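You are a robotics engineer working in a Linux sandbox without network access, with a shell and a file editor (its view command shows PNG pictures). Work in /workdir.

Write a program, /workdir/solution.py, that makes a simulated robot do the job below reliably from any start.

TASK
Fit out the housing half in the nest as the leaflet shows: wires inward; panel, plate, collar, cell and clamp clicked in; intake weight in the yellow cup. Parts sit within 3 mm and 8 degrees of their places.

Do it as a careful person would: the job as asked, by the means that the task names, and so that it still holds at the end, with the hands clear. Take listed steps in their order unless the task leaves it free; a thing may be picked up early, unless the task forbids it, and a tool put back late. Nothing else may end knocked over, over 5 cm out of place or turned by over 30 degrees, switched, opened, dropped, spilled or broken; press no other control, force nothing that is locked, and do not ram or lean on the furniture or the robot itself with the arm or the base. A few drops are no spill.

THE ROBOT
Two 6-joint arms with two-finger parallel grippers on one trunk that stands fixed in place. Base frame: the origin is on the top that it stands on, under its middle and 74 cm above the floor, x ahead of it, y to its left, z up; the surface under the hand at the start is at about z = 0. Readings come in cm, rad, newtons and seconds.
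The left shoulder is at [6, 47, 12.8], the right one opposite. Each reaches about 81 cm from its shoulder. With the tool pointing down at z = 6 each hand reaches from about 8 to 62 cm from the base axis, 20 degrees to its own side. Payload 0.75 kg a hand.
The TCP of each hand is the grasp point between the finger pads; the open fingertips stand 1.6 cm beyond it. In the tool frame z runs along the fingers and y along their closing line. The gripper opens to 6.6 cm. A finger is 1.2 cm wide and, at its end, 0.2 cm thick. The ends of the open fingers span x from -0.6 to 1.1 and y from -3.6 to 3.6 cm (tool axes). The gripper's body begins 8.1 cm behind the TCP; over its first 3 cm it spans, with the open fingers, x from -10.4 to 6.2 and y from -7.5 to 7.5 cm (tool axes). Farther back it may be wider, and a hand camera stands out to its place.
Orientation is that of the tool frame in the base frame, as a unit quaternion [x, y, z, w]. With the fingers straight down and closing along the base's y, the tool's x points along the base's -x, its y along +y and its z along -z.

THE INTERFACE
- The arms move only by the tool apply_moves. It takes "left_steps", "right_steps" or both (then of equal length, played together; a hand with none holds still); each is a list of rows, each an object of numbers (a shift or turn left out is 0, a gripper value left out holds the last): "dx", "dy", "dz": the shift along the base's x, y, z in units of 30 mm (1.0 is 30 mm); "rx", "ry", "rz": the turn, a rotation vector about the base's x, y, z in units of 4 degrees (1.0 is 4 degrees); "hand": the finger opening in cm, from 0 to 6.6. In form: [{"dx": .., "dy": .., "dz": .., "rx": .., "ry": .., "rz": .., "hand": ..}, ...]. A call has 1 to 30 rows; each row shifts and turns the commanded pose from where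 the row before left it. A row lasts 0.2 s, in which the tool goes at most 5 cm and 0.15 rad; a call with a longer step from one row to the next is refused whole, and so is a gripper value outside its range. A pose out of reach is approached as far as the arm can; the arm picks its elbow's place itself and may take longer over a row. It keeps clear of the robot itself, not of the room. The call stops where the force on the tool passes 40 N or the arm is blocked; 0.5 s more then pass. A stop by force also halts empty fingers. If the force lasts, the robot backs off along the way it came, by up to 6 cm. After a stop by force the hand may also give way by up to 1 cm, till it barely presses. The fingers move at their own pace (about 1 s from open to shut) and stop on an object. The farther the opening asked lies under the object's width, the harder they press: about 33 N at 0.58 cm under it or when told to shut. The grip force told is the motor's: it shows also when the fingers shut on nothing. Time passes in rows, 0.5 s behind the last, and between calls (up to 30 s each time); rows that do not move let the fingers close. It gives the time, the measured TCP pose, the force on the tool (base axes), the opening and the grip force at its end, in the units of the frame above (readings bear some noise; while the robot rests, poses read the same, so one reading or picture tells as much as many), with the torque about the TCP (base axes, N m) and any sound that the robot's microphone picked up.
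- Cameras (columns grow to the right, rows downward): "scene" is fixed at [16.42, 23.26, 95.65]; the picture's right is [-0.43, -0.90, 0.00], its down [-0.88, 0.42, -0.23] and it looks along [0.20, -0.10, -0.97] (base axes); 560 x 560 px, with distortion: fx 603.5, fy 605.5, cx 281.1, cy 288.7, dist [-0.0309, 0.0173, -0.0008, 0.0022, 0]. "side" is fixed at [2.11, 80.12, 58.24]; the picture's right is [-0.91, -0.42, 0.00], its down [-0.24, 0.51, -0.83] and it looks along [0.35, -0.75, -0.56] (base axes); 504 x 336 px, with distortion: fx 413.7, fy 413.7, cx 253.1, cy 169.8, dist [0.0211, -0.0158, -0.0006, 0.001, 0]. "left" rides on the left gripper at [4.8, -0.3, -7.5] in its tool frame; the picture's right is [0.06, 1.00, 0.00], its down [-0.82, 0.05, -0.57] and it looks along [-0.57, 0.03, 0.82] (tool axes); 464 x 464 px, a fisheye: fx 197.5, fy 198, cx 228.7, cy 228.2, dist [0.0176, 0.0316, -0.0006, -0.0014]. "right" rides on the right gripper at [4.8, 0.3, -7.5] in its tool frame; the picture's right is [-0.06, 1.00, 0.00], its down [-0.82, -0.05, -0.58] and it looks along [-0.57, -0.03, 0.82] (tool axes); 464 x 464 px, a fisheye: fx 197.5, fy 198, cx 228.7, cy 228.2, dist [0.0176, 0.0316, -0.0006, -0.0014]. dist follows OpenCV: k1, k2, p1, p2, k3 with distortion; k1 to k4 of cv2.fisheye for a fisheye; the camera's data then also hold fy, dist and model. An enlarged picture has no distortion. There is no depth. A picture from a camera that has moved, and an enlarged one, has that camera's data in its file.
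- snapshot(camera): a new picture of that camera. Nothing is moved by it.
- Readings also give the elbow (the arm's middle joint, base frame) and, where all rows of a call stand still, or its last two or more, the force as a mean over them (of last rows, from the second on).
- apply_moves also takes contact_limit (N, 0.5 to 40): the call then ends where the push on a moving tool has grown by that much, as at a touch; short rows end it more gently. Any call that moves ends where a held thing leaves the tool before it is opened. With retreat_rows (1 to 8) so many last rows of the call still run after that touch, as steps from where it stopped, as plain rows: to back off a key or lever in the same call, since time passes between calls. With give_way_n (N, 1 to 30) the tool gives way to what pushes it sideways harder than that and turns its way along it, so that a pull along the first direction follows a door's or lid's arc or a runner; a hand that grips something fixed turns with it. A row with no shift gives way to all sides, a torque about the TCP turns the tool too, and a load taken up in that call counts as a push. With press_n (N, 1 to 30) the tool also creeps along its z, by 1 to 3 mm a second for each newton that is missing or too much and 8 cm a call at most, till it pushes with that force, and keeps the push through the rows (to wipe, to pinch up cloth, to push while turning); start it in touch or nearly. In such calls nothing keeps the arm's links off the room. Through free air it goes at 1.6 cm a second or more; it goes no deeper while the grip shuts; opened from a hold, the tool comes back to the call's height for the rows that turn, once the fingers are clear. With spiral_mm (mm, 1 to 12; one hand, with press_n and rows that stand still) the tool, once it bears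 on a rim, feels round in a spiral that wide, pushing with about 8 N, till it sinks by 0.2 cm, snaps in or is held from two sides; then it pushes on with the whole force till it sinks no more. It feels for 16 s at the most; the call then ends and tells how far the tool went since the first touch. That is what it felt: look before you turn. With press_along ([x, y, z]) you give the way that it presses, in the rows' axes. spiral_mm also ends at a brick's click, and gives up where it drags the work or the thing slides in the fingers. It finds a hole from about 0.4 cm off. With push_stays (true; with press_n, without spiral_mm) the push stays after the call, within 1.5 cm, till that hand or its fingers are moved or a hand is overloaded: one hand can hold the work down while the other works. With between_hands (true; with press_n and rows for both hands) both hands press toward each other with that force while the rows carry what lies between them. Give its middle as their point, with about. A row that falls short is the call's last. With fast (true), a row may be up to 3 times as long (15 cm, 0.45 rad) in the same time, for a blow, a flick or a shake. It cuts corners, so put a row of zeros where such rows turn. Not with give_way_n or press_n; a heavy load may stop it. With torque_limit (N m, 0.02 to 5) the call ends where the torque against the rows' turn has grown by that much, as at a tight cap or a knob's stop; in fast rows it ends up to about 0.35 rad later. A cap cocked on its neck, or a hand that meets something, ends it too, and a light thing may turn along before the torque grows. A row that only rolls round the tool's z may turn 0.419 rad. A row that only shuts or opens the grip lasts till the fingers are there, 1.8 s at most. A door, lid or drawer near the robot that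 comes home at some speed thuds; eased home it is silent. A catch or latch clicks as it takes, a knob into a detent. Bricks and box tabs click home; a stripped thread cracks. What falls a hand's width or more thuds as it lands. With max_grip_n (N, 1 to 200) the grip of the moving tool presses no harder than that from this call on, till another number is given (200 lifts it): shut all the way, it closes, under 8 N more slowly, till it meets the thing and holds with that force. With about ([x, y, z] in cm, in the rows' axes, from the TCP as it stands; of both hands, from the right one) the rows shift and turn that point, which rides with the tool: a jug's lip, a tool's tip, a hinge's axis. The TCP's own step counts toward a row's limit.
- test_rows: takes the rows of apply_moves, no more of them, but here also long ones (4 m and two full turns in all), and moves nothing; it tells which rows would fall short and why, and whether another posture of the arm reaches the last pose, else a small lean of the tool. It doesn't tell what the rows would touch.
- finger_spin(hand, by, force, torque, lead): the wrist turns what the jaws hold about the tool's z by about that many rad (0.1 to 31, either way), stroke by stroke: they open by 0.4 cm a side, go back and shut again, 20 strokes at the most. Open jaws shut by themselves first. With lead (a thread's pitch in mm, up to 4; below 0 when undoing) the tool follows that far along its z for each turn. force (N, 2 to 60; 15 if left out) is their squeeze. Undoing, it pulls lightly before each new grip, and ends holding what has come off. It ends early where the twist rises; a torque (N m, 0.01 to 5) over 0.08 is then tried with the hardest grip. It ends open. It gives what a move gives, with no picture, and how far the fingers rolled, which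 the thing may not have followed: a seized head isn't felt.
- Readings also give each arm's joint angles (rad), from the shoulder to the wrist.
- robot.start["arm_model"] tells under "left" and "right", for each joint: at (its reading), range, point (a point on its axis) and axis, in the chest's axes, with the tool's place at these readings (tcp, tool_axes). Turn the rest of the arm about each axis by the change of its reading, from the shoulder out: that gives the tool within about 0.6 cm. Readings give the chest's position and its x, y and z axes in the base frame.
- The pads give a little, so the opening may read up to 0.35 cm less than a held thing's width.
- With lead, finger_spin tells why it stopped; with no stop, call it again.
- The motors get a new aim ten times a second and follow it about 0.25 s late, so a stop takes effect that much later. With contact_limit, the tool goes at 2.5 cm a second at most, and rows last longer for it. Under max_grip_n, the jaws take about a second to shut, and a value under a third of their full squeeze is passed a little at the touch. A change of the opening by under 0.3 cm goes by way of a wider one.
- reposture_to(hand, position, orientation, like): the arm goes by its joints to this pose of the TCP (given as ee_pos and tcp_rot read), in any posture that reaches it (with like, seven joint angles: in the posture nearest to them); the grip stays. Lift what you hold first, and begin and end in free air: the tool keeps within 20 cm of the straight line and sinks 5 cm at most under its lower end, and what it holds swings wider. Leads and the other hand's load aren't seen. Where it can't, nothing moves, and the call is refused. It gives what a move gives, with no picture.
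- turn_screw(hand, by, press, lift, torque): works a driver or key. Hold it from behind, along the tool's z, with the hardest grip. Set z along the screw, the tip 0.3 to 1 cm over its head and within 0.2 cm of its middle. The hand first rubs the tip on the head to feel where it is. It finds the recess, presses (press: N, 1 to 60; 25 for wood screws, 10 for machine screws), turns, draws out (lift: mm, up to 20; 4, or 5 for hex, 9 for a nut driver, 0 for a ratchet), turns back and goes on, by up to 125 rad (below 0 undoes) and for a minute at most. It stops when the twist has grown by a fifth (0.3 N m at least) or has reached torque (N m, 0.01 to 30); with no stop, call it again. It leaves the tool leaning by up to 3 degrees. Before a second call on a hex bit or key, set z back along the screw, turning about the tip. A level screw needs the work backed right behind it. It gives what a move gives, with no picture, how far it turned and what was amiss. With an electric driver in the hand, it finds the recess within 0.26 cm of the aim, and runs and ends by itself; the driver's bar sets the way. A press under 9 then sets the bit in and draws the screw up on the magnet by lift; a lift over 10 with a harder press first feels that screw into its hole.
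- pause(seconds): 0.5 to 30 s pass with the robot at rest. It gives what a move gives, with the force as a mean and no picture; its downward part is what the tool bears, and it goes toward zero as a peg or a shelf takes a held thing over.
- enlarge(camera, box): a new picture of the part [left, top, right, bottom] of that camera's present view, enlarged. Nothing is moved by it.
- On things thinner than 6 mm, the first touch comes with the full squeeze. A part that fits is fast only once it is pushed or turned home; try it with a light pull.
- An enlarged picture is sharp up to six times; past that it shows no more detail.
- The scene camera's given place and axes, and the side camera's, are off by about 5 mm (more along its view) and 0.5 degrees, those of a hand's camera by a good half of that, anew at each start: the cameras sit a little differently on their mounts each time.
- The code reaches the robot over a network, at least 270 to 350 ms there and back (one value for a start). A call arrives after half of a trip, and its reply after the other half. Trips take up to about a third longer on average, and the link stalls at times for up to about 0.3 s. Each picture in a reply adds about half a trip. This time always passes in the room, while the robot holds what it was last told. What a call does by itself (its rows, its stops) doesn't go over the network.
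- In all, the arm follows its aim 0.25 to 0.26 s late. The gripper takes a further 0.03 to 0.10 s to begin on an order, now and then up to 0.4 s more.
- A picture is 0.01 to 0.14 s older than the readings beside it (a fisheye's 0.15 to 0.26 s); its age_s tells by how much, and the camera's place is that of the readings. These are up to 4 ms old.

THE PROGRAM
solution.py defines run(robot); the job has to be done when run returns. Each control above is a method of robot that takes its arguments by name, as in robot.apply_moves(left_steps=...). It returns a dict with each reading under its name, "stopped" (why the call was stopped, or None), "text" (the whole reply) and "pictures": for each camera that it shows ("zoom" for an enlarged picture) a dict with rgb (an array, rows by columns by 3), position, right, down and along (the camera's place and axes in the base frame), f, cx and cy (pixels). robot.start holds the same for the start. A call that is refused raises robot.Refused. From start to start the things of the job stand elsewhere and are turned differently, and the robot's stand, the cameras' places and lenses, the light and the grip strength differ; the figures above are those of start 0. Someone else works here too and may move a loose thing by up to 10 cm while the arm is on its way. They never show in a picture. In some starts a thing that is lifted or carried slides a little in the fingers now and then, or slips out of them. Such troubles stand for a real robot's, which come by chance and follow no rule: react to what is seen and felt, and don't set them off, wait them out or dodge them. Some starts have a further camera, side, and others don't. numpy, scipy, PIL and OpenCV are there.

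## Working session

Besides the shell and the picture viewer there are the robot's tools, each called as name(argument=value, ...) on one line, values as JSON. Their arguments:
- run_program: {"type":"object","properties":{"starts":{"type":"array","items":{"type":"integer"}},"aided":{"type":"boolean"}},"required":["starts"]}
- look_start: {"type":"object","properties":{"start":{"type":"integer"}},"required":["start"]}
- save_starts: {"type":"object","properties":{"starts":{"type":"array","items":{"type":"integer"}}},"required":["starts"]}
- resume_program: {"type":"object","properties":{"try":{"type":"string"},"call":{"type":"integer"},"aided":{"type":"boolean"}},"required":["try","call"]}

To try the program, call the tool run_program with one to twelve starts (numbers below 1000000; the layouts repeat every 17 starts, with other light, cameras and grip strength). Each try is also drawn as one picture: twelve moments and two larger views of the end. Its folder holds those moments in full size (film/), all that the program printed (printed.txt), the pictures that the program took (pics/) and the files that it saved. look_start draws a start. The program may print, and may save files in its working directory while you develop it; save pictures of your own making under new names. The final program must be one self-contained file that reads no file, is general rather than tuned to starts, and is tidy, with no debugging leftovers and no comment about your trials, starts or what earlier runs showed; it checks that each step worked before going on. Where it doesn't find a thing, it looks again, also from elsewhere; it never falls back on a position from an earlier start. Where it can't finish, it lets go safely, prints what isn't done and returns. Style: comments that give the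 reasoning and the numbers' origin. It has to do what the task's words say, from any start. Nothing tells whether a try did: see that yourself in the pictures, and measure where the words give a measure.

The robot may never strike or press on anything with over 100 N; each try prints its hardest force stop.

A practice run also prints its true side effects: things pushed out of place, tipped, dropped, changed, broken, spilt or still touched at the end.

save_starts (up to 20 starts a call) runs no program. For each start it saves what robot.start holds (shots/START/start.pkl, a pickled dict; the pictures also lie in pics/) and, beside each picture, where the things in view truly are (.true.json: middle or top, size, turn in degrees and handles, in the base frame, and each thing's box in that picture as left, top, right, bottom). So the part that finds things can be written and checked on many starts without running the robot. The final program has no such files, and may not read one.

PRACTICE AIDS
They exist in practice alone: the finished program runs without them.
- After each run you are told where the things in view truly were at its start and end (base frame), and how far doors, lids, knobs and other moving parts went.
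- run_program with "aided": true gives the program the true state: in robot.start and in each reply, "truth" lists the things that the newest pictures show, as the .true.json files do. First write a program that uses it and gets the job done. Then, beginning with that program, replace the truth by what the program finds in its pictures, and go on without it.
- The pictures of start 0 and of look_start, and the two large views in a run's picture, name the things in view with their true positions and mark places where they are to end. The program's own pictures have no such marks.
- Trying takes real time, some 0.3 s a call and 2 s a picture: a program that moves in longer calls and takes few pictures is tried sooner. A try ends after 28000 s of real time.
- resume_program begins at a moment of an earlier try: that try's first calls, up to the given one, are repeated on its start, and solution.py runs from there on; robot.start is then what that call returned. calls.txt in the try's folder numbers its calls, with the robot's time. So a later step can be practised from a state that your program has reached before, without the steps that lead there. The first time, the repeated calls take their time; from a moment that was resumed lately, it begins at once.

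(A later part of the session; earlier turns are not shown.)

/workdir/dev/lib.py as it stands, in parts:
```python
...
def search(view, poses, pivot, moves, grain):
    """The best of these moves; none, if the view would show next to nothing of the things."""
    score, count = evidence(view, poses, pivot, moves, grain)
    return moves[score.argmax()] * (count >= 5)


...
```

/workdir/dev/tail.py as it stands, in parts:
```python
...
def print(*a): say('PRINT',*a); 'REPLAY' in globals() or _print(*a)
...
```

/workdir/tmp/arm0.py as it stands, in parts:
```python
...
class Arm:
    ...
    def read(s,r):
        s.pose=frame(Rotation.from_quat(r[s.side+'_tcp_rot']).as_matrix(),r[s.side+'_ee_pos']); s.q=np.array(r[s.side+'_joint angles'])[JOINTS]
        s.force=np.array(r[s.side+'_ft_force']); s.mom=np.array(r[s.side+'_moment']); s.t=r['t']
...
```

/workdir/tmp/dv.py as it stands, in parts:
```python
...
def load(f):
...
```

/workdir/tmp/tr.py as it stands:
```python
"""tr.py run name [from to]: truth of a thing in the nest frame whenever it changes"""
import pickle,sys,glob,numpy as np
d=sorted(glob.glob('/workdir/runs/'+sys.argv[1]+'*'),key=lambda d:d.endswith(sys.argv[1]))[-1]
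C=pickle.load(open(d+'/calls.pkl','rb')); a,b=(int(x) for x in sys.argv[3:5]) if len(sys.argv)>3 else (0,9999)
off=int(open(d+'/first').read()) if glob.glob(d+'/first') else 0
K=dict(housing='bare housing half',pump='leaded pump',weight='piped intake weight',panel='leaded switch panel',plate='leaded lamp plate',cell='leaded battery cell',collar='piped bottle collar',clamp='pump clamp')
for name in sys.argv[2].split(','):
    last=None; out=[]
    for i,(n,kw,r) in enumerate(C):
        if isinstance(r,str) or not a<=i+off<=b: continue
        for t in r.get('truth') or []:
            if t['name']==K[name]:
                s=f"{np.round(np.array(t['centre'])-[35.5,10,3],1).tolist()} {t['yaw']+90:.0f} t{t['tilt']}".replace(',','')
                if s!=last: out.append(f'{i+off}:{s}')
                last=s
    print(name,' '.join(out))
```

View /workdir/tmp/m.png

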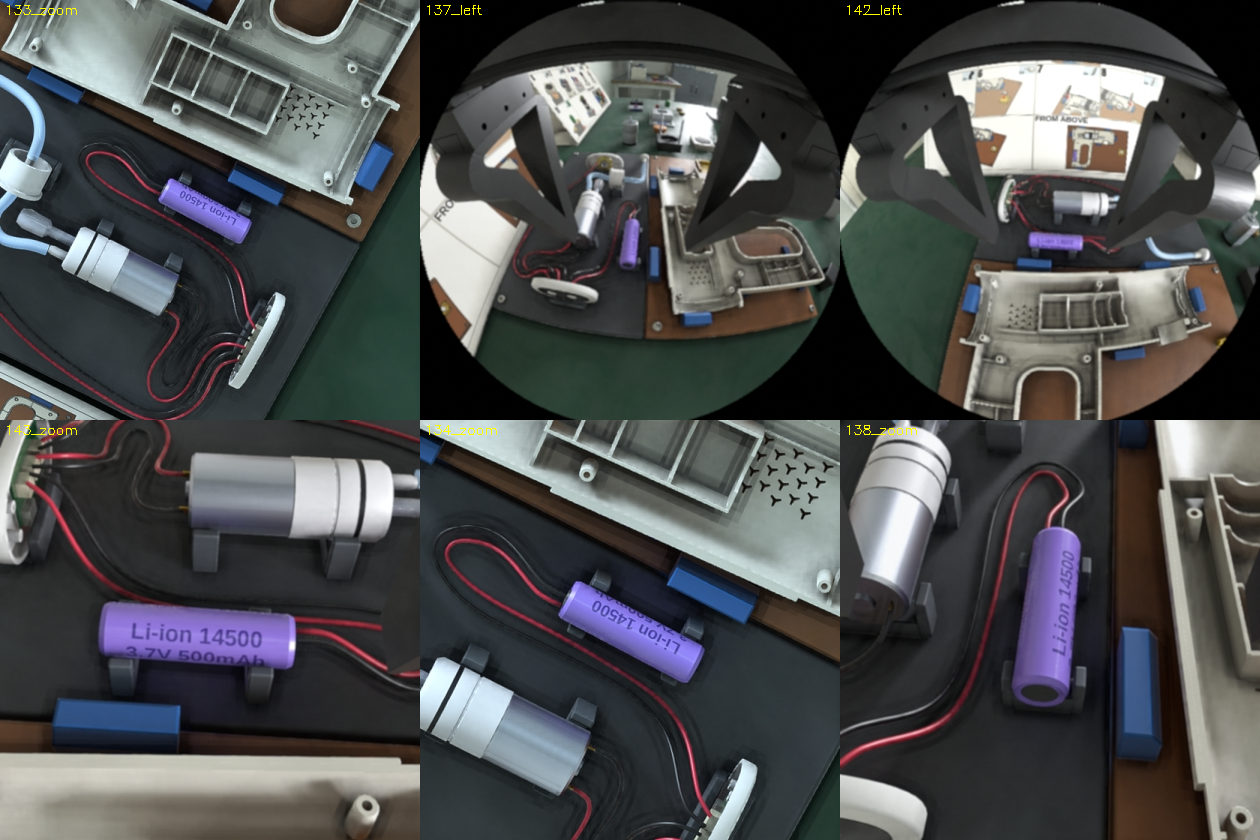

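```bash
cd /workdir && awk '$1>=89 && $1<=178' runs/044_start213/log.txt | grep -v " v3 " | sed 's/  */ /g' | awk '{k=$1; s=$0; sub(/^ *[0-9]+ fit [0-9]+/,"",s); if(s!=p) print k s; p=s}' | cut -c1-150 | awk '{c[$1]++; if(c[$1]<=3) print}'; cat > tmp/lown.py <<'EOF'
import glob,re,sys,collections
tot=0
for d in sorted(glob.glob('/workdir/runs/'+sys.argv[1]+'*')):
    best=collections.OrderedDict()
    for l in open(d+'/log.txt'):
        m=re.search(r'(\d+) fit \d+ v1 (?:housing ([\d.]+)/(\d+).*)?nest ([\d.]+)/(\d+)',l)
        if m:
            h,hn,n,nn=float(m[2] or 0),int(m[3] or 0),float(m[4]),int(m[5]); k=int(m[1])
            if k not in best or hn+nn>best[k][1]+best[k][3]: best[k]=(h,hn,n,nn)
    tot+=len(best)
    bad=[f'{k}:h{h}/{hn},n{n}/{nn}' for k,(h,hn,n,nn) in best.items() if n<.42]
    if bad: print(d[-12:],' '.join(bad))
print(tot)
EOF
python3 tmp/lown.py '04[014]'
```

```text
89 v1 housing 0.88/218 [-0.06 0.02 0.01 0. 0.13 0.32] | nest 0.81/96 [ 0.04 -0.02 0.04 -0.08 0.03 0.08]
90 v2 housing 0.92/386 [-0.04 -0.03 0.02 0.14 0.11 0.34] | cell 0.97/192 [ 1.61 5.91 -0.3 0.49 -17.52 -72.73] | nest 0.79/154 [-0.03 0.04 -0.01 0.04 0
91 91 settle 1 [ 0.01 -0.05 0.12]
92 92 fingers left 0 -> 1.25 tip [ 1.28 7. -0.73 -0.59 12.73 107.27]
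95 v1 housing 0.58/104 [ 0.01 -0.07 0.01 0.13 0.15 1.53] | nest 0.18/12 [-0.18 -0.04 0.3 0.39 0.29 0.56]
95 v1 housing 0.56/100 [ 0. -0.07 0.01 0.14 0.15 1.51] | nest 0.18/12 [-0.18 -0.04 0.3 0.38 0.27 0.55]
95 v1 housing 0.55/99 [-0.02 -0.04 0.01 0.14 0.14 1.27] | nest 0.19/12 [-0.19 -0.05 0.28 0.25 0.19 0.69]
96 v2 housing 0.71/130 [ 0.09 0. -0. 0.08 0.09 2.16] | cell 0.81/100 [ 6.31 3.94 1.05 0.23 0.23 -91.18] | nest 0.19/24 [-0.02 -0.03 0.1 0.12 0.17 0.13
97 97 settle 1 [ 0.07 0.04 -0.06]
98 v1 housing 0.65/116 [0.08 0. 0. 0.02 0.03 2.17] | nest 0.09/6 [ 0. -0. -0.02 0.08 0.04 -0.06]
98 v1 housing 0.65/116 [0.08 0. 0. 0.01 0.03 2.16] | nest 0.09/6 [ 0. -0. -0.02 0.08 0.04 -0.06]
98 v1 housing 0.65/116 [0.08 0. 0. 0.02 0.03 2.17] | nest 0.09/6 [ 0. -0. -0.02 0.08 0.04 -0.06]
99 v2 housing 0.69/133 [ 0.11 -0. -0. -0. 0.02 2.12] | cell 0.79/100 [ 6.29 3.68 1.01 -0.17 -0.12 -89.9 ] | nest 0.15/18 [-0.02 -0.01 0.04 0. -0.04 0.
101101 settle 2 [-0.02 -0.06 0.11]
102102 fingers left 2.23 -> 2.26 tip [ 6.24 4.75 -0.29 -0.18 -4.04 90.31]
109109 TEXT None every row is in reach
111 v1 housing 0.36/83 [ 0.12 -0.04 0. 0.04 0.1 3.84] | nest 0.66/97 [ 0.35 0.61 -0.42 0.28 -0.31 -0.39]
111 v1 housing 0.39/83 [-1.34 -0.14 0. 0.07 0.19 4.37] | nest 0.66/101 [ 0.38 0.62 -0.45 0.21 -0.29 -0.54]
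113113 TEXT None every row is in reach
115 v1 housing 0.71/219 [-1.19 -0.01 0. 0.02 0.13 2.98] | nest 0.38/73 [ 0.48 -0.22 -0.07 -0.31 0.17 0.22]
115 v1 housing 0.20/59 [-1.26 -0.2 -0. 0.05 0.01 4.37] | nest 0.69/143 [-0.44 -0.26 -0.06 -0.23 -0.03 0.08]
120120 TEXT None every row is in reach
122 v1 housing 0.46/96 [-1.21 -0.13 0.01 -0.03 0.15 3.5 ] | nest 0.55/112 [-0.43 0.23 0.13 0.27 0.24 -0.23]
122 v1 housing 0.45/92 [-1.21 -0.13 0.01 -0.04 0.15 3.53] | nest 0.54/111 [-0.41 0.24 0.12 0.21 0.28 -0.26]
122 v1 housing 0.25/50 [-1.26 -0.12 0. -0.01 0.06 3.12] | nest 0.17/26 [-0.31 -0.52 0.26 1.11 1.91 0.9 ]
124124 TEXT None every row is in reach
126 v1 housing 0.77/250 [-1.24 -0.09 -0. -0.01 0.24 3.18] | nest 0.27/50 [ 0.56 -0.13 0.02 -0.29 0.38 0.03]
126 v1 housing 0.14/40 [-0.99 -0.12 0. 0.04 -0. 4.2 ] | nest 0.65/128 [-0.48 -0.26 0.01 -0.16 -0.44 0.11]
131131 TEXT None every row is in reach
133 v1 housing 0.15/19 [-1.27 -0.05 -0. -0.02 0.01 2.84] | nest 0.72/121 [-0.65 0.19 -0.07 0.3 -1.23 -0.04]
133 v1 housing 0.34/61 [-0.39 0.5 0. -0.04 0.03 2.33] | nest 0.72/118 [-0.64 0.22 -0. 0.38 -1.16 -0.06]
135135 TEXT None every row is in reach
137 v1 housing 0.27/79 [-0.29 0.6 -0. 0.01 0.01 2.52] | nest 0.71/116 [-0.46 -0.26 -0.11 -0.34 0.13 -0.03]
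137 v1 housing 0.58/157 [-0.16 -0.06 0.01 -0.03 0.22 3.01] | nest 0.73/111 [-0.4 -0.31 0.09 -0.15 1.1 0.13]
138138 PRINT seat_cell: the cell is not in sight
144144 TEXT None every row is in reach
146 v1 housing 0.46/102 [-0.27 -0.06 0.01 0.02 0.15 3.95] | nest 0.61/89 [ 0.43 0.19 -0.09 0.15 -0.41 -0.08]
146 v1 housing 0.28/58 [-0.21 -0.16 0. 0.01 0.07 3.26] | nest 0.12/18 [ 0.41 -0.36 -0.16 0.18 1.1 1.44]
146 v1 housing 0.29/66 [-0.03 -0.08 -0. -0.14 -0.09 1.98] | nest 0.67/102 [ 0.31 0.18 -0.35 -0.38 -1.67 -0.05]
148148 TEXT None every row is in reach
150 v1 housing 0.78/242 [-0.29 -0. -0. 0. 0.22 3.14] | nest 0.73/127 [-0.37 -0.19 -0.12 -0.39 0.2 0.01]
155155 TEXT None every row is in reach
157 v1 housing 0.43/103 [-0.24 -0.06 0. -0.01 0.14 3.56] | nest 0.50/103 [ 0.33 0.16 0.17 0.54 -0.26 0.13]
157 v1 housing 0.25/55 [-0.31 -0.17 0. 0. 0.07 3.35] | nest 0.11/17 [ 0.43 -0.47 0.13 0.7 1.11 1.29]
157 v1 housing 0.56/134 [-0.27 -0.02 0. -0.01 0.19 2.76] | nest 0.54/111 [0.4 0.13 0.38 1.17 0.63 0.4 ]
159159 TEXT None every row is in reach
161 v1 housing 0.87/272 [-0.3 0.04 -0.01 -0.14 0.32 2.99] | nest 0.63/104 [-0.23 -0.18 -0.32 -1. 0.54 -0.23]
161 v1 housing 0.87/272 [-0.3 0.04 -0.01 -0.14 0.32 2.99] | nest 0.63/104 [-0.23 -0.17 -0.32 -1. 0.52 -0.23]
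161 v1 housing 0.87/271 [-0.3 0.04 -0.01 -0.14 0.32 2.99] | nest 0.63/105 [-0.23 -0.18 -0.32 -1. 0.55 -0.23]
166166 TEXT None every row is in reach
168 v1 housing 0.38/69 [-0.33 0.06 0. -0.04 -0.02 2.41] | nest 0.77/123 [ 0.17 0.35 0.04 -0.05 -1.83 -0.45]
168 v1 housing 0.37/73 [-0.4 0.56 0. -0.04 0.02 2.45] | nest 0.75/123 [ 0.18 0.36 0.06 -0.03 -1.78 -0.44]
170170 TEXT None every row is in reach
172 v1 housing 0.27/80 [-0.29 0.62 -0. -0.03 -0. 2.67] | nest 0.73/122 [-0.39 -0.2 -0.12 -0.21 0.16 0.15]
172 v1 housing 0.57/159 [-0.17 -0.05 0.01 -0.07 0.23 3.11] | nest 0.76/118 [-0.32 -0.25 0.07 -0.02 1.16 0.3 ]
174 v1 housing 0.77/219 [-0.2 -0.02 -0.04 -0.48 2.68 2.75] | nest 0.80/125 [ 0. -0.01 -0. -0. -0.03 0.01]
176 v1 housing 0.92/321 [-0.24 0.09 0.11 -0.51 3.61 3.05] | nest 0.96/119 [-0.05 0.02 -0.14 0.1 -1.02 -0.03]
177177 settle 1 [-0.11 -0.01 0.11]
178 v1 housing 0.93/336 [-0.22 0.09 0.12 -0.61 3.72 3.03] | nest 0.94/110 [-0.03 -0.01 0. 0. -0.1 -0.01]
040_start121 140:h0.0/0,n0.0/0
040_start122 24:h0.97/330,n0.17/1
040_start123 24:h0.92/308,n0.38/3 32:h0.92/230,n0.31/13
040_start131 18:h0.63/29,n0.37/98 22:h0.54/157,n0.16/6 24:h0.94/304,n0.0/0
041_start203 26:h0.93/338,n0.4/8
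041_start206 137:h0.65/51,n0.33/8
044_start212 129:h0.75/3,n0.4/18
044_start213 95:h0.6/106,n0.18/12 98:h0.65/116,n0.09/6 115:h0.71/219,n0.38/73 126:h0.77/250,n0.27/50
044_start216 18:h0.58/32,n0.37/99 22:h0.86/259,n0.32/8 24:h0.88/321,n0.2/1 141:h0.6/32,n0.38/5
044_start218 24:h0.97/316,n0.33/1 80:h0.27/89,n0.33/36
044_start220 22:h0.85/229,n0.2/10 24:h0.95/348,n0.0/0 206:h0.65/97,n0.34/37 210:h0.62/98,n0.34/35
044_start221 100:h0.83/122,n0.38/22
044_start223 110:h0.56/38,n0.25/4
1932
```

```bash
cd /workdir && grep STEP runs/044_start220/log.txt | tr '\n' ' '; awk '$1>=156 && $1<=192' runs/044_start220/log.txt | grep -v " v3 " | sed 's/  */ /g' | awk '{k=$1; s=$0; sub(/^ *[0-9]+ fit [0-9]+/,"",s); if(s!=p) print k s; p=s}' | cut -c1-170 | awk '{c[$1]++; if(c[$1]<=4) print}'; python3 tmp/tr.py 044_start220 housing 130 230; grep -n "^def fullest" -A8 src/b_vision.py
```

```text
  0 STEP begin  19 STEP seat_housing  37 STEP seat_cell  56 STEP seat_housing  57 STEP seat_collar  98 STEP seat_pump 106 STEP seat_housing 107 STEP seat_clamp 137 STEP seat_housing 138 STEP seat_weight 163 STEP seat_panel 191 STEP seat_plate 222 STEP inspect 227 STEP seat_housing 244 STEP seat_weight 270 STEP inspect 275 STEP finish 157 v1 housing 0.59/19 [ 0.13 0.03 0. 0.02 0.04 -0.31] | nest 0.88/141 [-0. -0.04 -0.01 -0.01 -0.05 0.05]
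157 v1 housing 0.73/11 [-1.35 0.19 0. 0.01 0.02 -0.75] | nest 0.85/141 [-0. -0.04 -0.01 -0.08 -0.06 0.05]
158 v2 housing 0.68/30 [ 0.15 0.01 0. 0.04 0.07 -0.27] | weight 1.00/84 [ -5.96 -14.21 0.18 -0.1 -0.13 -0.18] | nest 0.90/292 [-0.01 0.04 0.01 -0.13 -0.01 -0.06]
159159 settle 1 [-0.03 0.08 -0.01]
160160 fingers left 1.42 -> 1.36 tip [ -5.99 -11.12 -1.29 -0.12 -4.79 90.02]
162 v1 housing 0.79/57 [ 0.12 0.04 0.01 0.06 0.07 -0.25] | nest 0.86/137 [-0.03 -0.05 -0.01 0.16 0.04 0.09]
163 v2 housing 0.84/68 [ 0.11 -0.01 0. 0.03 0.02 -0.15] | weight 0.97/73 [ -5.89 -14.1 -1.27 -0. -0. 0.45] | nest 0.88/291 [ 0. 0.03 0.06 0.08 -0.07 -0.1 ]
163163 STEP seat_panel
167 v1 housing 0.53/53 [ 0.14 -0.02 0. -0. 0.01 -0.22] | nest 0.35/32 [ 0.04 0.53 -0.03 0.93 0.4 -0.05]
167 v1 housing 0.24/24 [0.11 0.03 0. 0.03 0.02 0.27] | nest 0.45/37 [-0.06 0.43 0.12 2.81 0.58 -1.39]
167 v1 housing 0.37/41 [ 0.16 0.05 -0. -0.02 0.01 -0.9 ] | nest 0.21/21 [ 0.44 0.28 -0.18 -0.09 -0.26 -1.55]
167 v1 housing 0.62/54 [ 0.1 0.02 0. 0.01 -0. 0.09] | nest 0.40/35 [-0.01 0.56 0.19 0.21 0.62 -0.35]
168 v2 housing 0.60/52 [ 0.15 -0.02 -0. -0.01 -0.01 0.28] | panel 0.97/93 [11.25 9.32 -0.02 -0.3 0.01 -2.19] | nest 0.45/56 [-0.01 0.1 0.01 -0.16 0.05 0.11]
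169169 settle 1 [-0.13 0.13 -0.18]
170 v1 housing 0.54/45 [ 0.12 -0.03 0. 0.02 -0.02 -0.03] | nest 0.65/67 [-0.06 -0. -0.03 0.04 -0.15 0.22]
170 v1 housing 0.50/45 [ 1.21 -0.04 -0. 0.01 -0. 0.04] | nest 0.65/68 [-0.06 -0. -0.04 0.02 -0.16 0.23]
171 v2 housing 0.50/45 [ 1.23 -0. -0. 0.01 -0. 0.03] | panel 0.98/203 [11.26 9.36 -0.02 0.04 0.01 -2.31] | nest 0.51/70 [-0.01 -0.06 0.04 0.16 -0.1 -0.02]
173173 settle 2 [ 0.02 -0.03 0.12]
174174 fingers left 0 -> 0.47 tip [ 11.69 9.3 1.34 0.09 25.32 177.75]
178 v1 housing 0.49/62 [ 1.05 -0.02 0. -0.05 -0.01 0.17] | nest 0.54/65 [-0.79 0.13 0.09 0.23 -0.07 -0.56]
178 v1 housing 0.24/34 [ 1.04 -0.02 -0. -0.04 -0.01 0.83] | nest 0.79/104 [-0.18 -0.01 -0.1 0.11 -0.61 0.17]
178 v1 housing 0.58/70 [ 0.78 0.58 -0. -0.02 -0. -0.01] | nest 0.54/69 [-0.58 0.12 0. 0.14 -0.25 -0.36]
179 v2 housing 0.49/100 [ 1.02 -0.06 -0. -0.05 -0.01 0.19] | panel 0.77/50 [-0.12 11.35 7.5 0.17 0.12 0.34] | nest 0.46/68 [-0.1 -0.02 -0.1 -0.11 -0.29 0.21]
182 v1 housing 0.67/92 [ 1.02 -0.1 -0. -0.06 -0. -0.11] | nest 0.47/63 [ 0.01 -0.04 -0.09 -0.24 -0.07 0.02]
182 v1 housing 0.30/42 [ 1.1 -0.05 -0. -0.07 -0. 0.19] | nest 0.49/72 [ 0.22 -0.07 -0.04 -0.13 -0.2 0.05]
182 v1 housing 0.27/38 [ 1.02 0.02 0. -0.07 0.02 -0.16] | nest 0.71/94 [ 0.63 -0.15 -0.09 -0.12 -0.34 0.48]
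183 v2 housing 0.75/152 [ 1.01 -0.13 -0. -0.09 -0.01 -0.1 ] | panel 0.71/51 [1.1 9.61 2.24 0.31 0.09 0.02] | nest 0.34/65 [-0.02 0.01 -0.08 -0.21 -0.09 0.07]
184184 settle 1 [ 0.03 -0.01 -0.15]
185 v1 housing 0.64/94 [ 1.02 -0.14 0. -0.04 -0.01 -0.36] | nest 0.46/60 [-0. 0. -0.01 0.01 -0.05 0.01]
185 v1 housing 0.35/52 [ 1.22 -0.12 0. 0.02 -0.01 -0.14] | nest 0.44/64 [ 0.17 -0.01 0.01 0.07 -0.06 0.04]
185 v1 housing 0.28/41 [ 1.19 -0.11 0. -0.02 0.02 0.07] | nest 0.43/63 [ 0.14 0. 0.01 0.04 -0.01 0. ]
185 v1 housing 0.64/94 [ 1.02 -0.14 0. -0.04 -0.01 -0.36] | nest 0.46/60 [-0. 0. -0.01 0.01 -0.05 0.01]
186 v2 housing 0.76/158 [ 1. -0.12 0. -0.03 0.01 -0.15] | panel 0.83/59 [1.13 9.38 0.87 0.1 0.11 0.2 ] | nest 0.32/61 [-0. -0.01 0.02 0.02 -0.02 -0.01]
188188 settle 2 [-0.03 0.04 0.03]
189189 TEXT None heard: snap
189189 press 9 True off [-0.21 0.01 0.14]
190190 fingers left 1.37 -> 1.37 tip [ 1.37 9.33 1.56 -0.02 25.48 -179.91]
191191 STEP seat_plate
housing 130:[-5.8 -0.1 -1.0] 0 t0 135:[-5.9 0.0 -0.9] 0 t0 136:[-5.9 0.0 -1.0] 0 t0 187:[-5.9 0.1 -1.0] 0 t0 189:[-6.0 0.1 -0.9] 0 t1 190:[-6.0 0.1 -1.0] 0 t0 208:[-5.9 0.0 -1.0] 0 t0 209:[-5.8 -0.1 -1.0] 1 t0 213:[-5.8 -0.2 -1.0] 1 t0 214:[-5.7 -0.2 -1.0] 1 t0 215:[-5.7 -0.2 -0.9] 1 t0 217:[-5.7 -0.2 -0.9] 1 t1 218:[-5.7 -0.2 -0.9] 2 t1 220:[-5.8 -0.2 -0.9] 1 t0 221:[-5.8 -0.2 -1.0] 1 t0
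290:def fullest(matches):
291-    """The match in which most edges agree."""
292-    return max(matches, key=lambda match: match.counts.total())
293-
294-
295-def fit_best(views, name, guesses, spread, reaches):
296-    """One thing's pose and share, from the guess that ends best: most edges that agree, and few that do not.
297-    The spread is about the thing's own origin, in the outer axes."""
298-    matches = [fit(views, {name: pose}, [Freedom([name], shift(*pose[:3, 3]), spread)], reaches) for pose in guesses]
```

```bash
cd /workdir && cat > tmp/far.py <<'EOF'
import glob,re,sys,collections,pickle,numpy as np
K=dict(housing='bare housing half',pump='leaded pump',weight='piped intake weight',panel='leaded switch panel',plate='leaded lamp plate',cell='leaded battery cell',collar='piped bottle collar',clamp='pump clamp')
O=dict(housing=(-6,0),pump=(0,-.3),weight=(0,.47),collar=(0,0))
rows=[]
for d in sorted(glob.glob('/workdir/runs/'+sys.argv[1]+'*')):
    try: C=pickle.load(open(d+'/calls.pkl','rb'))
    except Exception: continue
    off=int(open(d+'/first').read()) if glob.glob(d+'/first') else 0
    seq=collections.OrderedDict()
    for l in open(d+'/log.txt'):
        m=re.search(r'(\d+) fit \d+ v([12]) (.*nest .*)',l)
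        if m:
            e={x[0]:(float(x[1]),int(x[2]),[float(v) for v in x[3].split()]) for x in re.findall(r'(\w+) ([\d.]+)/(\d+) \[(.*?)\]',m[3])}
            seq.setdefault((int(m[1]),m[2]),[]).append(e)
    for (k,v),es in seq.items():
        names=[n for n in es[0] if n!='nest']
        if len(es)<2 or not names: continue
        n=names[-1]; near=max(es[:-1],key=lambda e:sum(x[1] for x in e.values())); far=es[-1]
        if near[n][0]>=.6 or np.hypot(*np.subtract(far[n][2],near[n][2])[:2])<.25: continue
        T=None
        for i in range(k-off,max(k-off-4,0),-1):
            T=T or [t for t in (C[i][2].get('truth') or [] if not isinstance(C[i][2],str) else []) if t['name']==K[n]]
        if not T: continue
        def err(p):
            a=np.radians(p[5]); o=O.get(n,(0,0)); return np.hypot(p[0]+o[0]*np.cos(a)-o[1]*np.sin(a)+35.5-T[0]['centre'][0],p[1]+o[0]*np.sin(a)+o[1]*np.cos(a)+10-T[0]['centre'][1])
        taken=sum(x[1] for x in far.values())>sum(x[1] for x in near.values())
        if taken: rows.append((n,round(far[n][0]-near[n][0],2),f"{d[-12:]} {k} {near[n][0]}/{near[n][1]} -> {far[n][0]}/{far[n][1]} err {err(near[n][2]):.1f}->{err(far[n][2]):.1f}",'GOOD' if err(far[n][2])<err(near[n][2]) else 'BAD'))
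for r in sorted(rows): print(*r)
EOF
python3 tmp/far.py '0[34]'
```

```text
cell 0.89 036_start126 114 0.11/19 -> 1.0/167 err 0.6->0.1 GOOD
clamp 0.07 039_start127 137 0.59/73 -> 0.66/80 err 0.4->0.1 GOOD
housing -0.2 044_start217 10 0.41/19 -> 0.21/12 err 0.3->3.6 BAD
housing -0.15 /030_start10 252 0.5/2 -> 0.35/6 err 0.7->1.9 BAD
housing -0.11 s/032_start3 344 0.43/10 -> 0.32/12 err 1.3->0.6 GOOD
housing -0.08 s/033_start4 288 0.39/22 -> 0.31/29 err 0.1->1.7 BAD
housing -0.05 041_start205 166 0.3/26 -> 0.25/24 err 0.1->0.9 BAD
housing -0.04 038_start128 83 0.46/40 -> 0.42/43 err 0.1->1.0 BAD
housing -0.04 044_start220 170 0.54/45 -> 0.5/45 err 0.0->1.1 BAD
housing -0.04 044_start221 160 0.51/25 -> 0.47/38 err 0.3->1.7 BAD
housing -0.03 s/032_start2 281 0.35/25 -> 0.32/25 err 0.1->1.0 BAD
housing -0.03 s/032_start2 307 0.55/26 -> 0.52/29 err 0.9->0.3 GOOD
housing -0.03 s/033_start6 13 0.19/5 -> 0.16/6 err 0.1->1.8 BAD
housing -0.02 036_start119 10 0.17/3 -> 0.15/5 err 0.0->0.5 BAD
housing -0.02 s/032_start3 189 0.52/24 -> 0.5/23 err 0.0->0.3 BAD
housing -0.01 044_start213 168 0.38/69 -> 0.37/73 err 0.1->0.6 BAD
housing 0.0 041_start211 112 0.45/15 -> 0.45/15 err 0.0->0.4 BAD
housing 0.0 044_start221 349 0.59/55 -> 0.59/61 err 0.1->1.1 BAD
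housing 0.01 /030_start10 210 0.23/27 -> 0.24/26 err 1.0->2.2 BAD
housing 0.01 035_start110 18 0.52/43 -> 0.53/48 err 1.4->0.2 GOOD
housing 0.01 039_start125 250 0.52/115 -> 0.53/118 err 0.3->0.0 GOOD
housing 0.01 039_start125 79 0.37/7 -> 0.38/11 err 0.1->1.3 BAD
housing 0.01 039_start126 1211 0.06/7 -> 0.07/9 err 0.2->2.0 BAD
housing 0.01 040_start126 104 0.55/105 -> 0.56/106 err 0.1->0.4 BAD
housing 0.01 041_start210 266 0.2/35 -> 0.21/36 err 2.5->1.5 GOOD
housing 0.01 s/030_start4 13 0.3/13 -> 0.31/17 err 0.2->1.6 BAD
housing 0.01 s/032_start1 394 0.18/27 -> 0.19/32 err 5.9->5.2 GOOD
housing 0.01 s/032_start1 416 0.24/38 -> 0.25/41 err 5.7->5.9 BAD
housing 0.02 /032_start13 198 0.38/16 -> 0.4/12 err 0.1->0.8 BAD
housing 0.02 035_start103 180 0.53/61 -> 0.55/63 err 0.0->0.3 BAD
housing 0.02 036_start128 45 0.41/121 -> 0.43/135 err 0.7->0.5 GOOD
housing 0.02 038_start122 322 0.08/8 -> 0.1/10 err 0.2->0.4 BAD
housing 0.02 044_start218 80 0.25/86 -> 0.27/89 err 1.1->0.7 GOOD
housing 0.02 s/032_start3 115 0.46/21 -> 0.48/22 err 0.0->0.1 BAD
housing 0.02 s/032_start5 217 0.59/57 -> 0.61/59 err 0.0->0.4 BAD
housing 0.03 035_start108 139 0.34/19 -> 0.37/22 err 0.1->0.1 GOOD
housing 0.03 036_start128 39 0.38/112 -> 0.41/126 err 0.7->0.6 GOOD
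housing 0.03 040_start124 109 0.43/84 -> 0.46/91 err 0.0->0.3 BAD
housing 0.03 040_start126 326 0.22/17 -> 0.25/20 err 2.8->2.4 GOOD
housing 0.03 041_start211 264 0.58/93 -> 0.61/92 err 0.1->0.6 BAD
housing 0.03 044_start212 185 0.53/73 -> 0.56/76 err 0.0->0.5 BAD
housing 0.03 044_start213 111 0.36/83 -> 0.39/83 err 0.5->1.1 BAD
housing 0.04 /030_start10 13 0.47/20 -> 0.51/22 err 0.1->0.3 BAD
housing 0.04 /030_start10 213 0.25/25 -> 0.29/27 err 1.2->3.1 BAD
housing 0.04 /030_start10 239 0.21/30 -> 0.25/48 err 3.5->1.5 GOOD
housing 0.04 036_start125 39 0.34/102 -> 0.38/116 err 0.4->0.5 BAD
housing 0.04 036_start125 63 0.35/101 -> 0.39/121 err 0.4->0.5 BAD
housing 0.04 039_start122 123 0.13/3 -> 0.17/5 err 1.0->2.5 BAD
housing 0.04 040_start125 82 0.56/99 -> 0.6/107 err 0.1->0.3 BAD
housing 0.04 040_start130 123 0.4/10 -> 0.44/12 err 0.1->0.2 BAD
housing 0.04 044_start219 167 0.52/78 -> 0.56/82 err 0.0->0.3 BAD
housing 0.04 s/032_start1 337 0.22/31 -> 0.26/39 err 2.9->2.8 GOOD
housing 0.04 s/032_start5 10 0.18/3 -> 0.22/7 err 0.2->1.2 BAD
housing 0.04 s/033_start3 206 0.44/24 -> 0.48/26 err 0.1->0.3 BAD
housing 0.05 /030_start10 232 0.23/23 -> 0.28/33 err 3.0->3.2 BAD
housing 0.05 /030_start12 10 0.33/6 -> 0.38/8 err 0.1->0.6 BAD
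housing 0.05 036_start125 69 0.34/102 -> 0.39/118 err 0.3->0.4 BAD
housing 0.05 039_start122 120 0.33/7 -> 0.38/9 err 0.0->1.0 BAD
housing 0.05 041_start209 18 0.39/37 -> 0.44/40 err 0.2->0.1 GOOD
housing 0.05 041_start210 132 0.37/31 -> 0.42/34 err 0.1->0.2 BAD
housing 0.05 041_start210 273 0.13/18 -> 0.18/22 err 1.5->2.9 BAD
housing 0.05 041_start210 277 0.14/26 -> 0.19/41 err 2.9->1.4 GOOD
housing 0.05 s/032_start3 341 0.33/8 -> 0.38/13 err 0.1->1.3 BAD
housing 0.05 s/033_start8 182 0.31/24 -> 0.36/27 err 0.1->1.0 BAD
housing 0.05 s/033_start8 303 0.46/35 -> 0.51/38 err 0.1->0.4 BAD
housing 0.06 041_start210 228 0.23/49 -> 0.29/64 err 2.7->3.6 BAD
housing 0.06 041_start210 284 0.14/36 -> 0.2/56 err 1.2->1.0 GOOD
housing 0.06 044_start215 203 0.44/66 -> 0.5/71 err 0.1->0.4 BAD
housing 0.06 s/032_start1 303 0.16/7 -> 0.22/12 err 4.5->4.1 GOOD
housing 0.06 s/032_start4 326 0.29/32 -> 0.35/41 err 3.6->4.0 BAD
housing 0.06 s/033_start3 173 0.43/47 -> 0.49/48 err 0.1->0.4 BAD
housing 0.06 s/033_start4 312 0.4/27 -> 0.46/31 err 0.1->0.4 BAD
housing 0.06 s/033_start6 267 0.54/86 -> 0.6/91 err 0.1->0.4 BAD
housing 0.07 036_start125 57 0.34/103 -> 0.41/126 err 0.4->0.5 BAD
housing 0.07 036_start127 39 0.43/126 -> 0.5/139 err 0.5->0.1 GOOD
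housing 0.07 036_start128 51 0.38/113 -> 0.45/129 err 0.5->0.4 GOOD
housing 0.07 040_start126 330 0.25/25 -> 0.32/34 err 2.7->2.5 GOOD
housing 0.07 041_start210 262 0.16/23 -> 0.23/31 err 2.5->2.6 BAD
housing 0.07 s/030_start4 21 0.27/21 -> 0.34/25 err 1.5->0.1 GOOD
housing 0.07 s/032_start1 370 0.35/20 -> 0.42/22 err 5.2->5.5 BAD
housing 0.07 s/032_start1 377 0.2/30 -> 0.27/39 err 5.6->5.8 BAD
housing 0.07 s/032_start1 383 0.26/34 -> 0.33/45 err 6.1->5.8 GOOD
housing 0.08 /030_start12 18 0.52/25 -> 0.6/28 err 0.6->0.5 GOOD
housing 0.08 /032_start13 250 0.34/22 -> 0.42/27 err 0.1->0.4 BAD
housing 0.08 035_start104 10 0.33/13 -> 0.41/16 err 0.2->0.6 BAD
housing 0.08 035_start110 176 0.53/82 -> 0.61/93 err 0.1->0.4 BAD
housing 0.08 043_start210 201 0.41/37 -> 0.49/42 err 0.2->1.0 BAD
housing 0.08 s/030_start8 189 0.33/31 -> 0.41/36 err 0.1->0.3 BAD
housing 0.08 s/032_start2 300 0.41/50 -> 0.49/53 err 1.0->0.2 GOOD
housing 0.08 s/032_start2 321 0.48/74 -> 0.56/86 err 0.3->0.1 GOOD
housing 0.08 s/032_start4 308 0.44/25 -> 0.52/34 err 1.2->0.8 GOOD
housing 0.08 s/033_start8 278 0.54/66 -> 0.62/70 err 0.4->0.6 BAD
housing 0.09 /030_start10 281 0.39/55 -> 0.48/66 err 0.4->0.4 GOOD
housing 0.09 /033_start10 234 0.37/16 -> 0.46/19 err 0.1->0.9 BAD
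housing 0.09 036_start125 51 0.33/97 -> 0.42/131 err 0.4->0.5 BAD
housing 0.09 039_start125 157 0.47/112 -> 0.56/132 err 1.2->0.1 GOOD
housing 0.09 043_start210 259 0.47/68 -> 0.56/77 err 0.0->0.6 BAD
housing 0.09 s/032_start4 21 0.29/21 -> 0.38/27 err 0.1->0.4 BAD
housing 0.09 s/032_start4 262 0.36/32 -> 0.45/38 err 0.1->0.4 BAD
housing 0.1 /033_start10 328 0.37/64 -> 0.47/80 err 0.9->1.5 BAD
housing 0.1 /034_start12 10 0.35/6 -> 0.45/9 err 0.1->0.5 BAD
housing 0.1 035_start103 296 0.49/62 -> 0.59/74 err 0.1->0.3 BAD
housing 0.1 036_start122 155 0.06/2 -> 0.16/5 err 0.0->0.3 BAD
housing 0.1 040_start126 192 0.36/8 -> 0.46/11 err 0.1->0.5 BAD
housing 0.1 044_start221 175 0.15/13 -> 0.25/27 err 1.7->1.6 GOOD
housing 0.1 044_start221 352 0.45/37 -> 0.55/46 err 1.2->0.1 GOOD
housing 0.1 s/032_start4 211 0.59/55 -> 0.69/62 err 0.2->0.6 BAD
housing 0.1 s/033_start3 238 0.35/29 -> 0.45/37 err 0.0->0.4 BAD
housing 0.11 038_start119 10 0.27/6 -> 0.38/11 err 0.1->0.6 BAD
housing 0.11 041_start210 242 0.31/62 -> 0.42/78 err 0.2->0.6 BAD
housing 0.11 s/032_start1 270 0.32/13 -> 0.43/15 err 3.0->3.6 BAD
housing 0.11 s/032_start1 327 0.22/20 -> 0.33/26 err 2.2->3.0 BAD
housing 0.11 s/032_start1 397 0.18/26 -> 0.29/38 err 5.3->5.6 BAD
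housing 0.11 s/034_start5 10 0.1/2 -> 0.21/6 err 0.1->1.2 BAD
housing 0.12 035_start103 352 0.25/69 -> 0.37/91 err 1.1->1.7 BAD
housing 0.12 035_start103 370 0.26/69 -> 0.38/91 err 0.9->1.7 BAD
housing 0.12 044_start217 18 0.14/14 -> 0.26/22 err 3.7->3.1 GOOD
housing 0.12 044_start220 10 0.0/0 -> 0.12/2 err 0.1->1.4 BAD
housing 0.13 039_start127 51 0.0/0 -> 0.13/2 err 0.0->0.6 BAD
housing 0.13 043_start210 186 0.43/66 -> 0.56/82 err 0.1->0.3 BAD
housing 0.13 s/034_start5 18 0.29/24 -> 0.42/31 err 1.1->0.5 GOOD
housing 0.14 /033_start11 183 0.49/56 -> 0.63/78 err 0.2->0.6 BAD
housing 0.14 036_start126 210 0.26/6 -> 0.4/10 err 0.0->0.5 BAD
housing 0.14 039_start126 1071 0.29/7 -> 0.43/10 err 0.2->0.1 GOOD
housing 0.14 040_start130 203 0.24/17 -> 0.38/27 err 0.1->1.1 BAD
housing 0.14 s/032_start7 110 0.0/0 -> 0.14/1 err 0.0->0.5 BAD
housing 0.15 036_start126 213 0.2/4 -> 0.35/6 err 0.5->0.7 BAD
housing 0.15 036_start127 265 0.57/35 -> 0.72/43 err 0.3->0.5 BAD
housing 0.15 039_start125 234 0.39/11 -> 0.54/15 err 0.1->0.4 BAD
housing 0.15 044_start217 22 0.17/56 -> 0.32/85 err 3.0->1.3 GOOD
housing 0.15 s/033_start8 291 0.56/37 -> 0.71/46 err 0.4->0.1 GOOD
housing 0.16 /032_start13 217 0.19/14 -> 0.35/39 err 0.8->1.1 BAD
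housing 0.16 035_start103 344 0.1/15 -> 0.26/50 err 12.4->11.0 GOOD
housing 0.16 039_start126 1068 0.27/9 -> 0.43/12 err 0.1->0.2 BAD
housing 0.16 044_start220 263 0.26/5 -> 0.42/5 err 0.1->1.4 BAD
housing 0.16 s/032_start4 303 0.33/14 -> 0.49/31 err 1.5->1.3 GOOD
housing 0.16 s/034_start0 10 0.12/6 -> 0.28/15 err 0.2->0.5 BAD
housing 0.17 /030_start10 267 0.43/63 -> 0.6/75 err 1.8->0.6 GOOD
housing 0.17 /033_start10 361 0.28/45 -> 0.45/80 err 1.3->0.4 GOOD
housing 0.17 040_start128 173 0.36/12 -> 0.53/16 err 0.2->1.0 BAD
housing 0.17 s/032_start1 228 0.36/24 -> 0.53/35 err 0.1->0.6 BAD
housing 0.17 s/032_start1 286 0.17/10 -> 0.34/20 err 3.8->3.8 GOOD
housing 0.17 s/032_start1 306 0.24/11 -> 0.41/28 err 4.1->2.3 GOOD
housing 0.18 040_start126 195 0.24/4 -> 0.42/8 err 0.1->0.5 BAD
housing 0.18 040_start127 18 0.25/16 -> 0.43/30 err 0.2->0.2 BAD
housing 0.18 040_start128 176 0.39/15 -> 0.57/17 err 1.0->1.2 BAD
housing 0.18 044_start215 10 0.35/15 -> 0.53/23 err 0.2->0.3 BAD
housing 0.18 s/032_start3 309 0.41/30 -> 0.59/42 err 0.1->0.5 BAD
housing 0.18 s/033_start1 173 0.43/29 -> 0.61/40 err 0.1->0.5 BAD
housing 0.18 s/033_start4 244 0.29/16 -> 0.47/26 err 0.1->0.5 BAD
housing 0.19 035_start111 21 0.24/8 -> 0.43/16 err 0.2->0.6 BAD
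housing 0.19 040_start125 167 0.36/15 -> 0.55/24 err 0.1->0.0 GOOD
housing 0.19 041_start210 239 0.19/39 -> 0.38/67 err 2.6->0.9 GOOD
housing 0.19 044_start213 133 0.15/19 -> 0.34/61 err 1.0->0.6 GOOD
housing 0.19 044_start219 146 0.47/16 -> 0.66/19 err 0.0->0.5 BAD
housing 0.19 s/032_start5 18 0.2/16 -> 0.39/28 err 1.2->0.4 GOOD
housing 0.19 s/032_start7 18 0.31/11 -> 0.5/21 err 0.1->0.5 BAD
housing 0.2 s/032_start1 363 0.19/18 -> 0.39/40 err 4.6->5.2 BAD
housing 0.21 035_start103 18 0.34/26 -> 0.55/41 err 0.5->0.1 GOOD
housing 0.21 035_start110 10 0.12/2 -> 0.33/7 err 0.1->1.5 BAD
housing 0.21 036_start126 192 0.12/2 -> 0.33/6 err 0.0->0.4 BAD
housing 0.21 041_start203 22 0.32/97 -> 0.53/148 err 1.2->0.4 GOOD
housing 0.21 s/033_start6 121 0.27/11 -> 0.48/22 err 0.0->0.0 BAD
housing 0.21 s/034_start7 18 0.3/11 -> 0.51/21 err 0.2->0.4 BAD
housing 0.22 039_start126 1144 0.25/4 -> 0.47/7 err 0.2->0.4 BAD
housing 0.22 039_start126 1242 0.35/75 -> 0.57/122 err 1.4->0.8 GOOD
housing 0.22 s/033_start6 21 0.39/22 -> 0.61/37 err 1.8->0.3 GOOD
housing 0.26 /032_start13 410 0.2/3 -> 0.46/6 err 0.1->1.0 BAD
housing 0.26 041_start203 18 0.04/1 -> 0.3/8 err 0.1->1.3 BAD
housing 0.26 041_start210 288 0.14/39 -> 0.4/104 err 1.0->0.5 GOOD
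housing 0.27 040_start125 174 0.53/188 -> 0.8/288 err 0.2->0.0 GOOD
housing 0.27 041_start210 142 0.54/190 -> 0.81/288 err 0.3->0.1 GOOD
housing 0.28 035_start109 111 0.26/6 -> 0.54/13 err 0.1->0.3 BAD
housing 0.28 044_start220 194 0.32/27 -> 0.6/48 err 1.0->0.6 GOOD
housing 0.29 /034_start16 10 0.0/0 -> 0.29/2 err 0.1->0.6 BAD
housing 0.29 035_start108 147 0.53/189 -> 0.82/296 err 0.2->0.1 GOOD
housing 0.3 /030_start10 249 0.0/0 -> 0.3/3 err 2.0->0.8 GOOD
housing 0.3 040_start124 136 0.32/78 -> 0.62/160 err 0.7->0.0 GOOD
housing 0.3 044_start213 172 0.27/80 -> 0.57/159 err 0.6->0.2 GOOD
housing 0.3 s/034_start0 18 0.18/12 -> 0.48/30 err 0.6->0.2 GOOD
housing 0.31 035_start103 292 0.2/26 -> 0.51/59 err 3.2->1.3 GOOD
housing 0.31 044_start213 137 0.27/79 -> 0.58/157 err 0.6->0.2 GOOD
housing 0.32 036_start127 282 0.56/48 -> 0.88/78 err 0.4->0.1 GOOD
housing 0.32 039_start122 145 0.29/69 -> 0.61/145 err 1.5->0.1 GOOD
housing 0.33 s/032_start3 312 0.56/79 -> 0.89/122 err 0.4->0.1 GOOD
housing 0.34 /032_start13 220 0.44/41 -> 0.78/78 err 1.1->0.1 GOOD
housing 0.34 044_start220 178 0.24/34 -> 0.58/70 err 0.9->0.9 GOOD
housing 0.35 038_start128 91 0.28/22 -> 0.63/47 err 1.2->0.0 GOOD
housing 0.36 039_start122 141 0.12/15 -> 0.48/71 err 2.5->1.4 GOOD
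housing 0.37 039_start126 1250 0.49/189 -> 0.86/358 err 0.6->0.1 GOOD
housing 0.37 s/032_start5 22 0.48/139 -> 0.85/238 err 0.5->0.1 GOOD
housing 0.38 041_start205 176 0.14/22 -> 0.52/75 err 0.8->0.0 GOOD
housing 0.38 041_start210 22 0.47/145 -> 0.85/276 err 0.4->0.2 GOOD
housing 0.39 035_start107 18 0.21/22 -> 0.6/64 err 1.5->0.5 GOOD
housing 0.39 041_start208 128 0.11/2 -> 0.5/11 err 0.0->0.6 BAD
housing 0.4 044_start212 22 0.46/137 -> 0.86/263 err 0.7->0.1 GOOD
housing 0.48 /033_start10 21 0.22/5 -> 0.7/19 err 0.2->0.3 BAD
housing 0.48 044_start221 179 0.21/49 -> 0.69/142 err 1.6->0.4 GOOD
housing 0.49 036_start126 52 0.46/131 -> 0.95/243 err 1.2->0.1 GOOD
housing 0.52 s/032_start4 215 0.34/11 -> 0.86/25 err 0.7->0.0 GOOD
housing 0.54 s/032_start1 165 0.16/4 -> 0.7/7 err 0.1->0.5 BAD
housing 0.56 /030_start10 284 0.17/23 -> 0.73/94 err 0.8->0.2 GOOD
housing 0.62 /033_start10 347 0.08/8 -> 0.7/96 err 1.3->0.2 GOOD
housing 0.68 040_start128 195 0.18/40 -> 0.86/178 err 1.6->0.0 GOOD
housing 0.8 039_start121 624 0.0/0 -> 0.8/4 err 0.2->0.4 BAD
panel 0.02 s/032_start3 260 0.54/108 -> 0.56/122 err 0.0->0.4 BAD
panel 0.22 s/033_start8 223 0.36/72 -> 0.58/127 err 0.0->0.4 BAD
panel 0.25 040_start126 390 0.48/33 -> 0.73/41 err 0.3->0.1 GOOD
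panel 0.32 035_start103 311 0.56/42 -> 0.88/72 err 0.3->0.2 GOOD
panel 0.37 040_start126 291 0.59/41 -> 0.96/54 err 0.5->0.1 GOOD
panel 0.4 041_start206 193 0.58/38 -> 0.98/54 err 0.3->0.1 GOOD
panel 0.48 035_start103 293 0.32/19 -> 0.8/60 err 0.5->0.1 GOOD
panel 0.58 /030_start10 250 0.42/27 -> 1.0/44 err 0.6->0.3 GOOD
plate 0.05 041_start210 229 0.51/30 -> 0.56/38 err 0.4->0.2 GOOD
pump -0.01 040_start123 87 0.54/109 -> 0.53/99 err 0.0->0.7 BAD
pump 0.35 /034_start15 247 0.52/114 -> 0.87/195 err 0.8->0.2 GOOD
pump 0.38 s/034_start2 195 0.52/111 -> 0.9/189 err 0.9->0.2 GOOD
pump 0.47 040_start128 111 0.41/85 -> 0.88/186 err 0.1->0.4 BAD
pump 0.5 044_start213 283 0.38/80 -> 0.88/187 err 0.2->0.1 GOOD
weight 0.36 035_start113 144 0.59/32 -> 0.95/59 err 0.0->0.3 BAD
weight 0.39 /033_start10 132 0.22/20 -> 0.61/54 err 0.4->0.1 GOOD
weight 0.44 035_start109 131 0.22/19 -> 0.66/56 err 0.2->0.2 GOOD
weight 0.46 s/032_start3 139 0.22/19 -> 0.68/60 err 0.3->0.1 GOOD
weight 0.49 /030_start10 152 0.15/13 -> 0.64/55 err 0.4->0.1 GOOD
weight 0.49 035_start113 131 0.19/17 -> 0.68/59 err 0.3->0.1 GOOD
weight 0.49 s/033_start4 166 0.24/21 -> 0.73/64 err 0.3->0.2 GOOD
weight 0.52 035_start107 157 0.2/17 -> 0.72/61 err 0.3->0.1 GOOD
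weight 0.52 s/032_start1 153 0.21/18 -> 0.73/62 err 0.2->0.1 GOOD
weight 0.58 035_start110 144 0.13/12 -> 0.71/61 err 0.4->0.2 GOOD
weight 0.63 035_start102 134 0.16/14 -> 0.79/67 err 0.4->0.1 GOOD
weight 0.69 044_start219 131 0.31/28 -> 1.0/89 err 0.5->0.0 GOOD
weight 0.7 040_start121 160 0.3/26 -> 1.0/87 err 0.5->0.0 GOOD
weight 0.72 036_start127 438 0.28/25 -> 1.0/87 err 0.7->0.1 GOOD
weight 0.74 036_start126 414 0.26/23 -> 1.0/87 err 0.6->0.1 GOOD
weight 0.74 041_start200 137 0.25/23 -> 0.99/87 err 0.6->0.0 GOOD
weight 0.75 041_start210 157 0.25/23 -> 1.0/88 err 0.5->0.1 GOOD
weight 0.78 036_start127 422 0.22/19 -> 1.0/86 err 0.7->0.1 GOOD
weight 0.78 041_start204 138 0.21/19 -> 0.99/88 err 0.4->0.1 GOOD
weight 0.79 044_start212 152 0.21/19 -> 1.0/88 err 0.5->0.1 GOOD
weight 0.8 040_start120 190 0.2/18 -> 1.0/88 err 0.5->0.0 GOOD
weight 0.81 036_start127 454 0.19/17 -> 1.0/87 err 0.7->0.1 GOOD
weight 0.81 040_start125 189 0.19/17 -> 1.0/88 err 0.6->0.1 GOOD
weight 0.82 044_start219 235 0.18/16 -> 1.0/90 err 0.5->0.1 GOOD
weight 0.83 040_start122 137 0.17/15 -> 1.0/90 err 0.3->0.0 GOOD
weight 0.85 036_start127 401 0.15/13 -> 1.0/86 err 0.6->0.1 GOOD
weight 0.88 040_start131 178 0.12/11 -> 1.0/88 err 0.5->0.0 GOOD
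```

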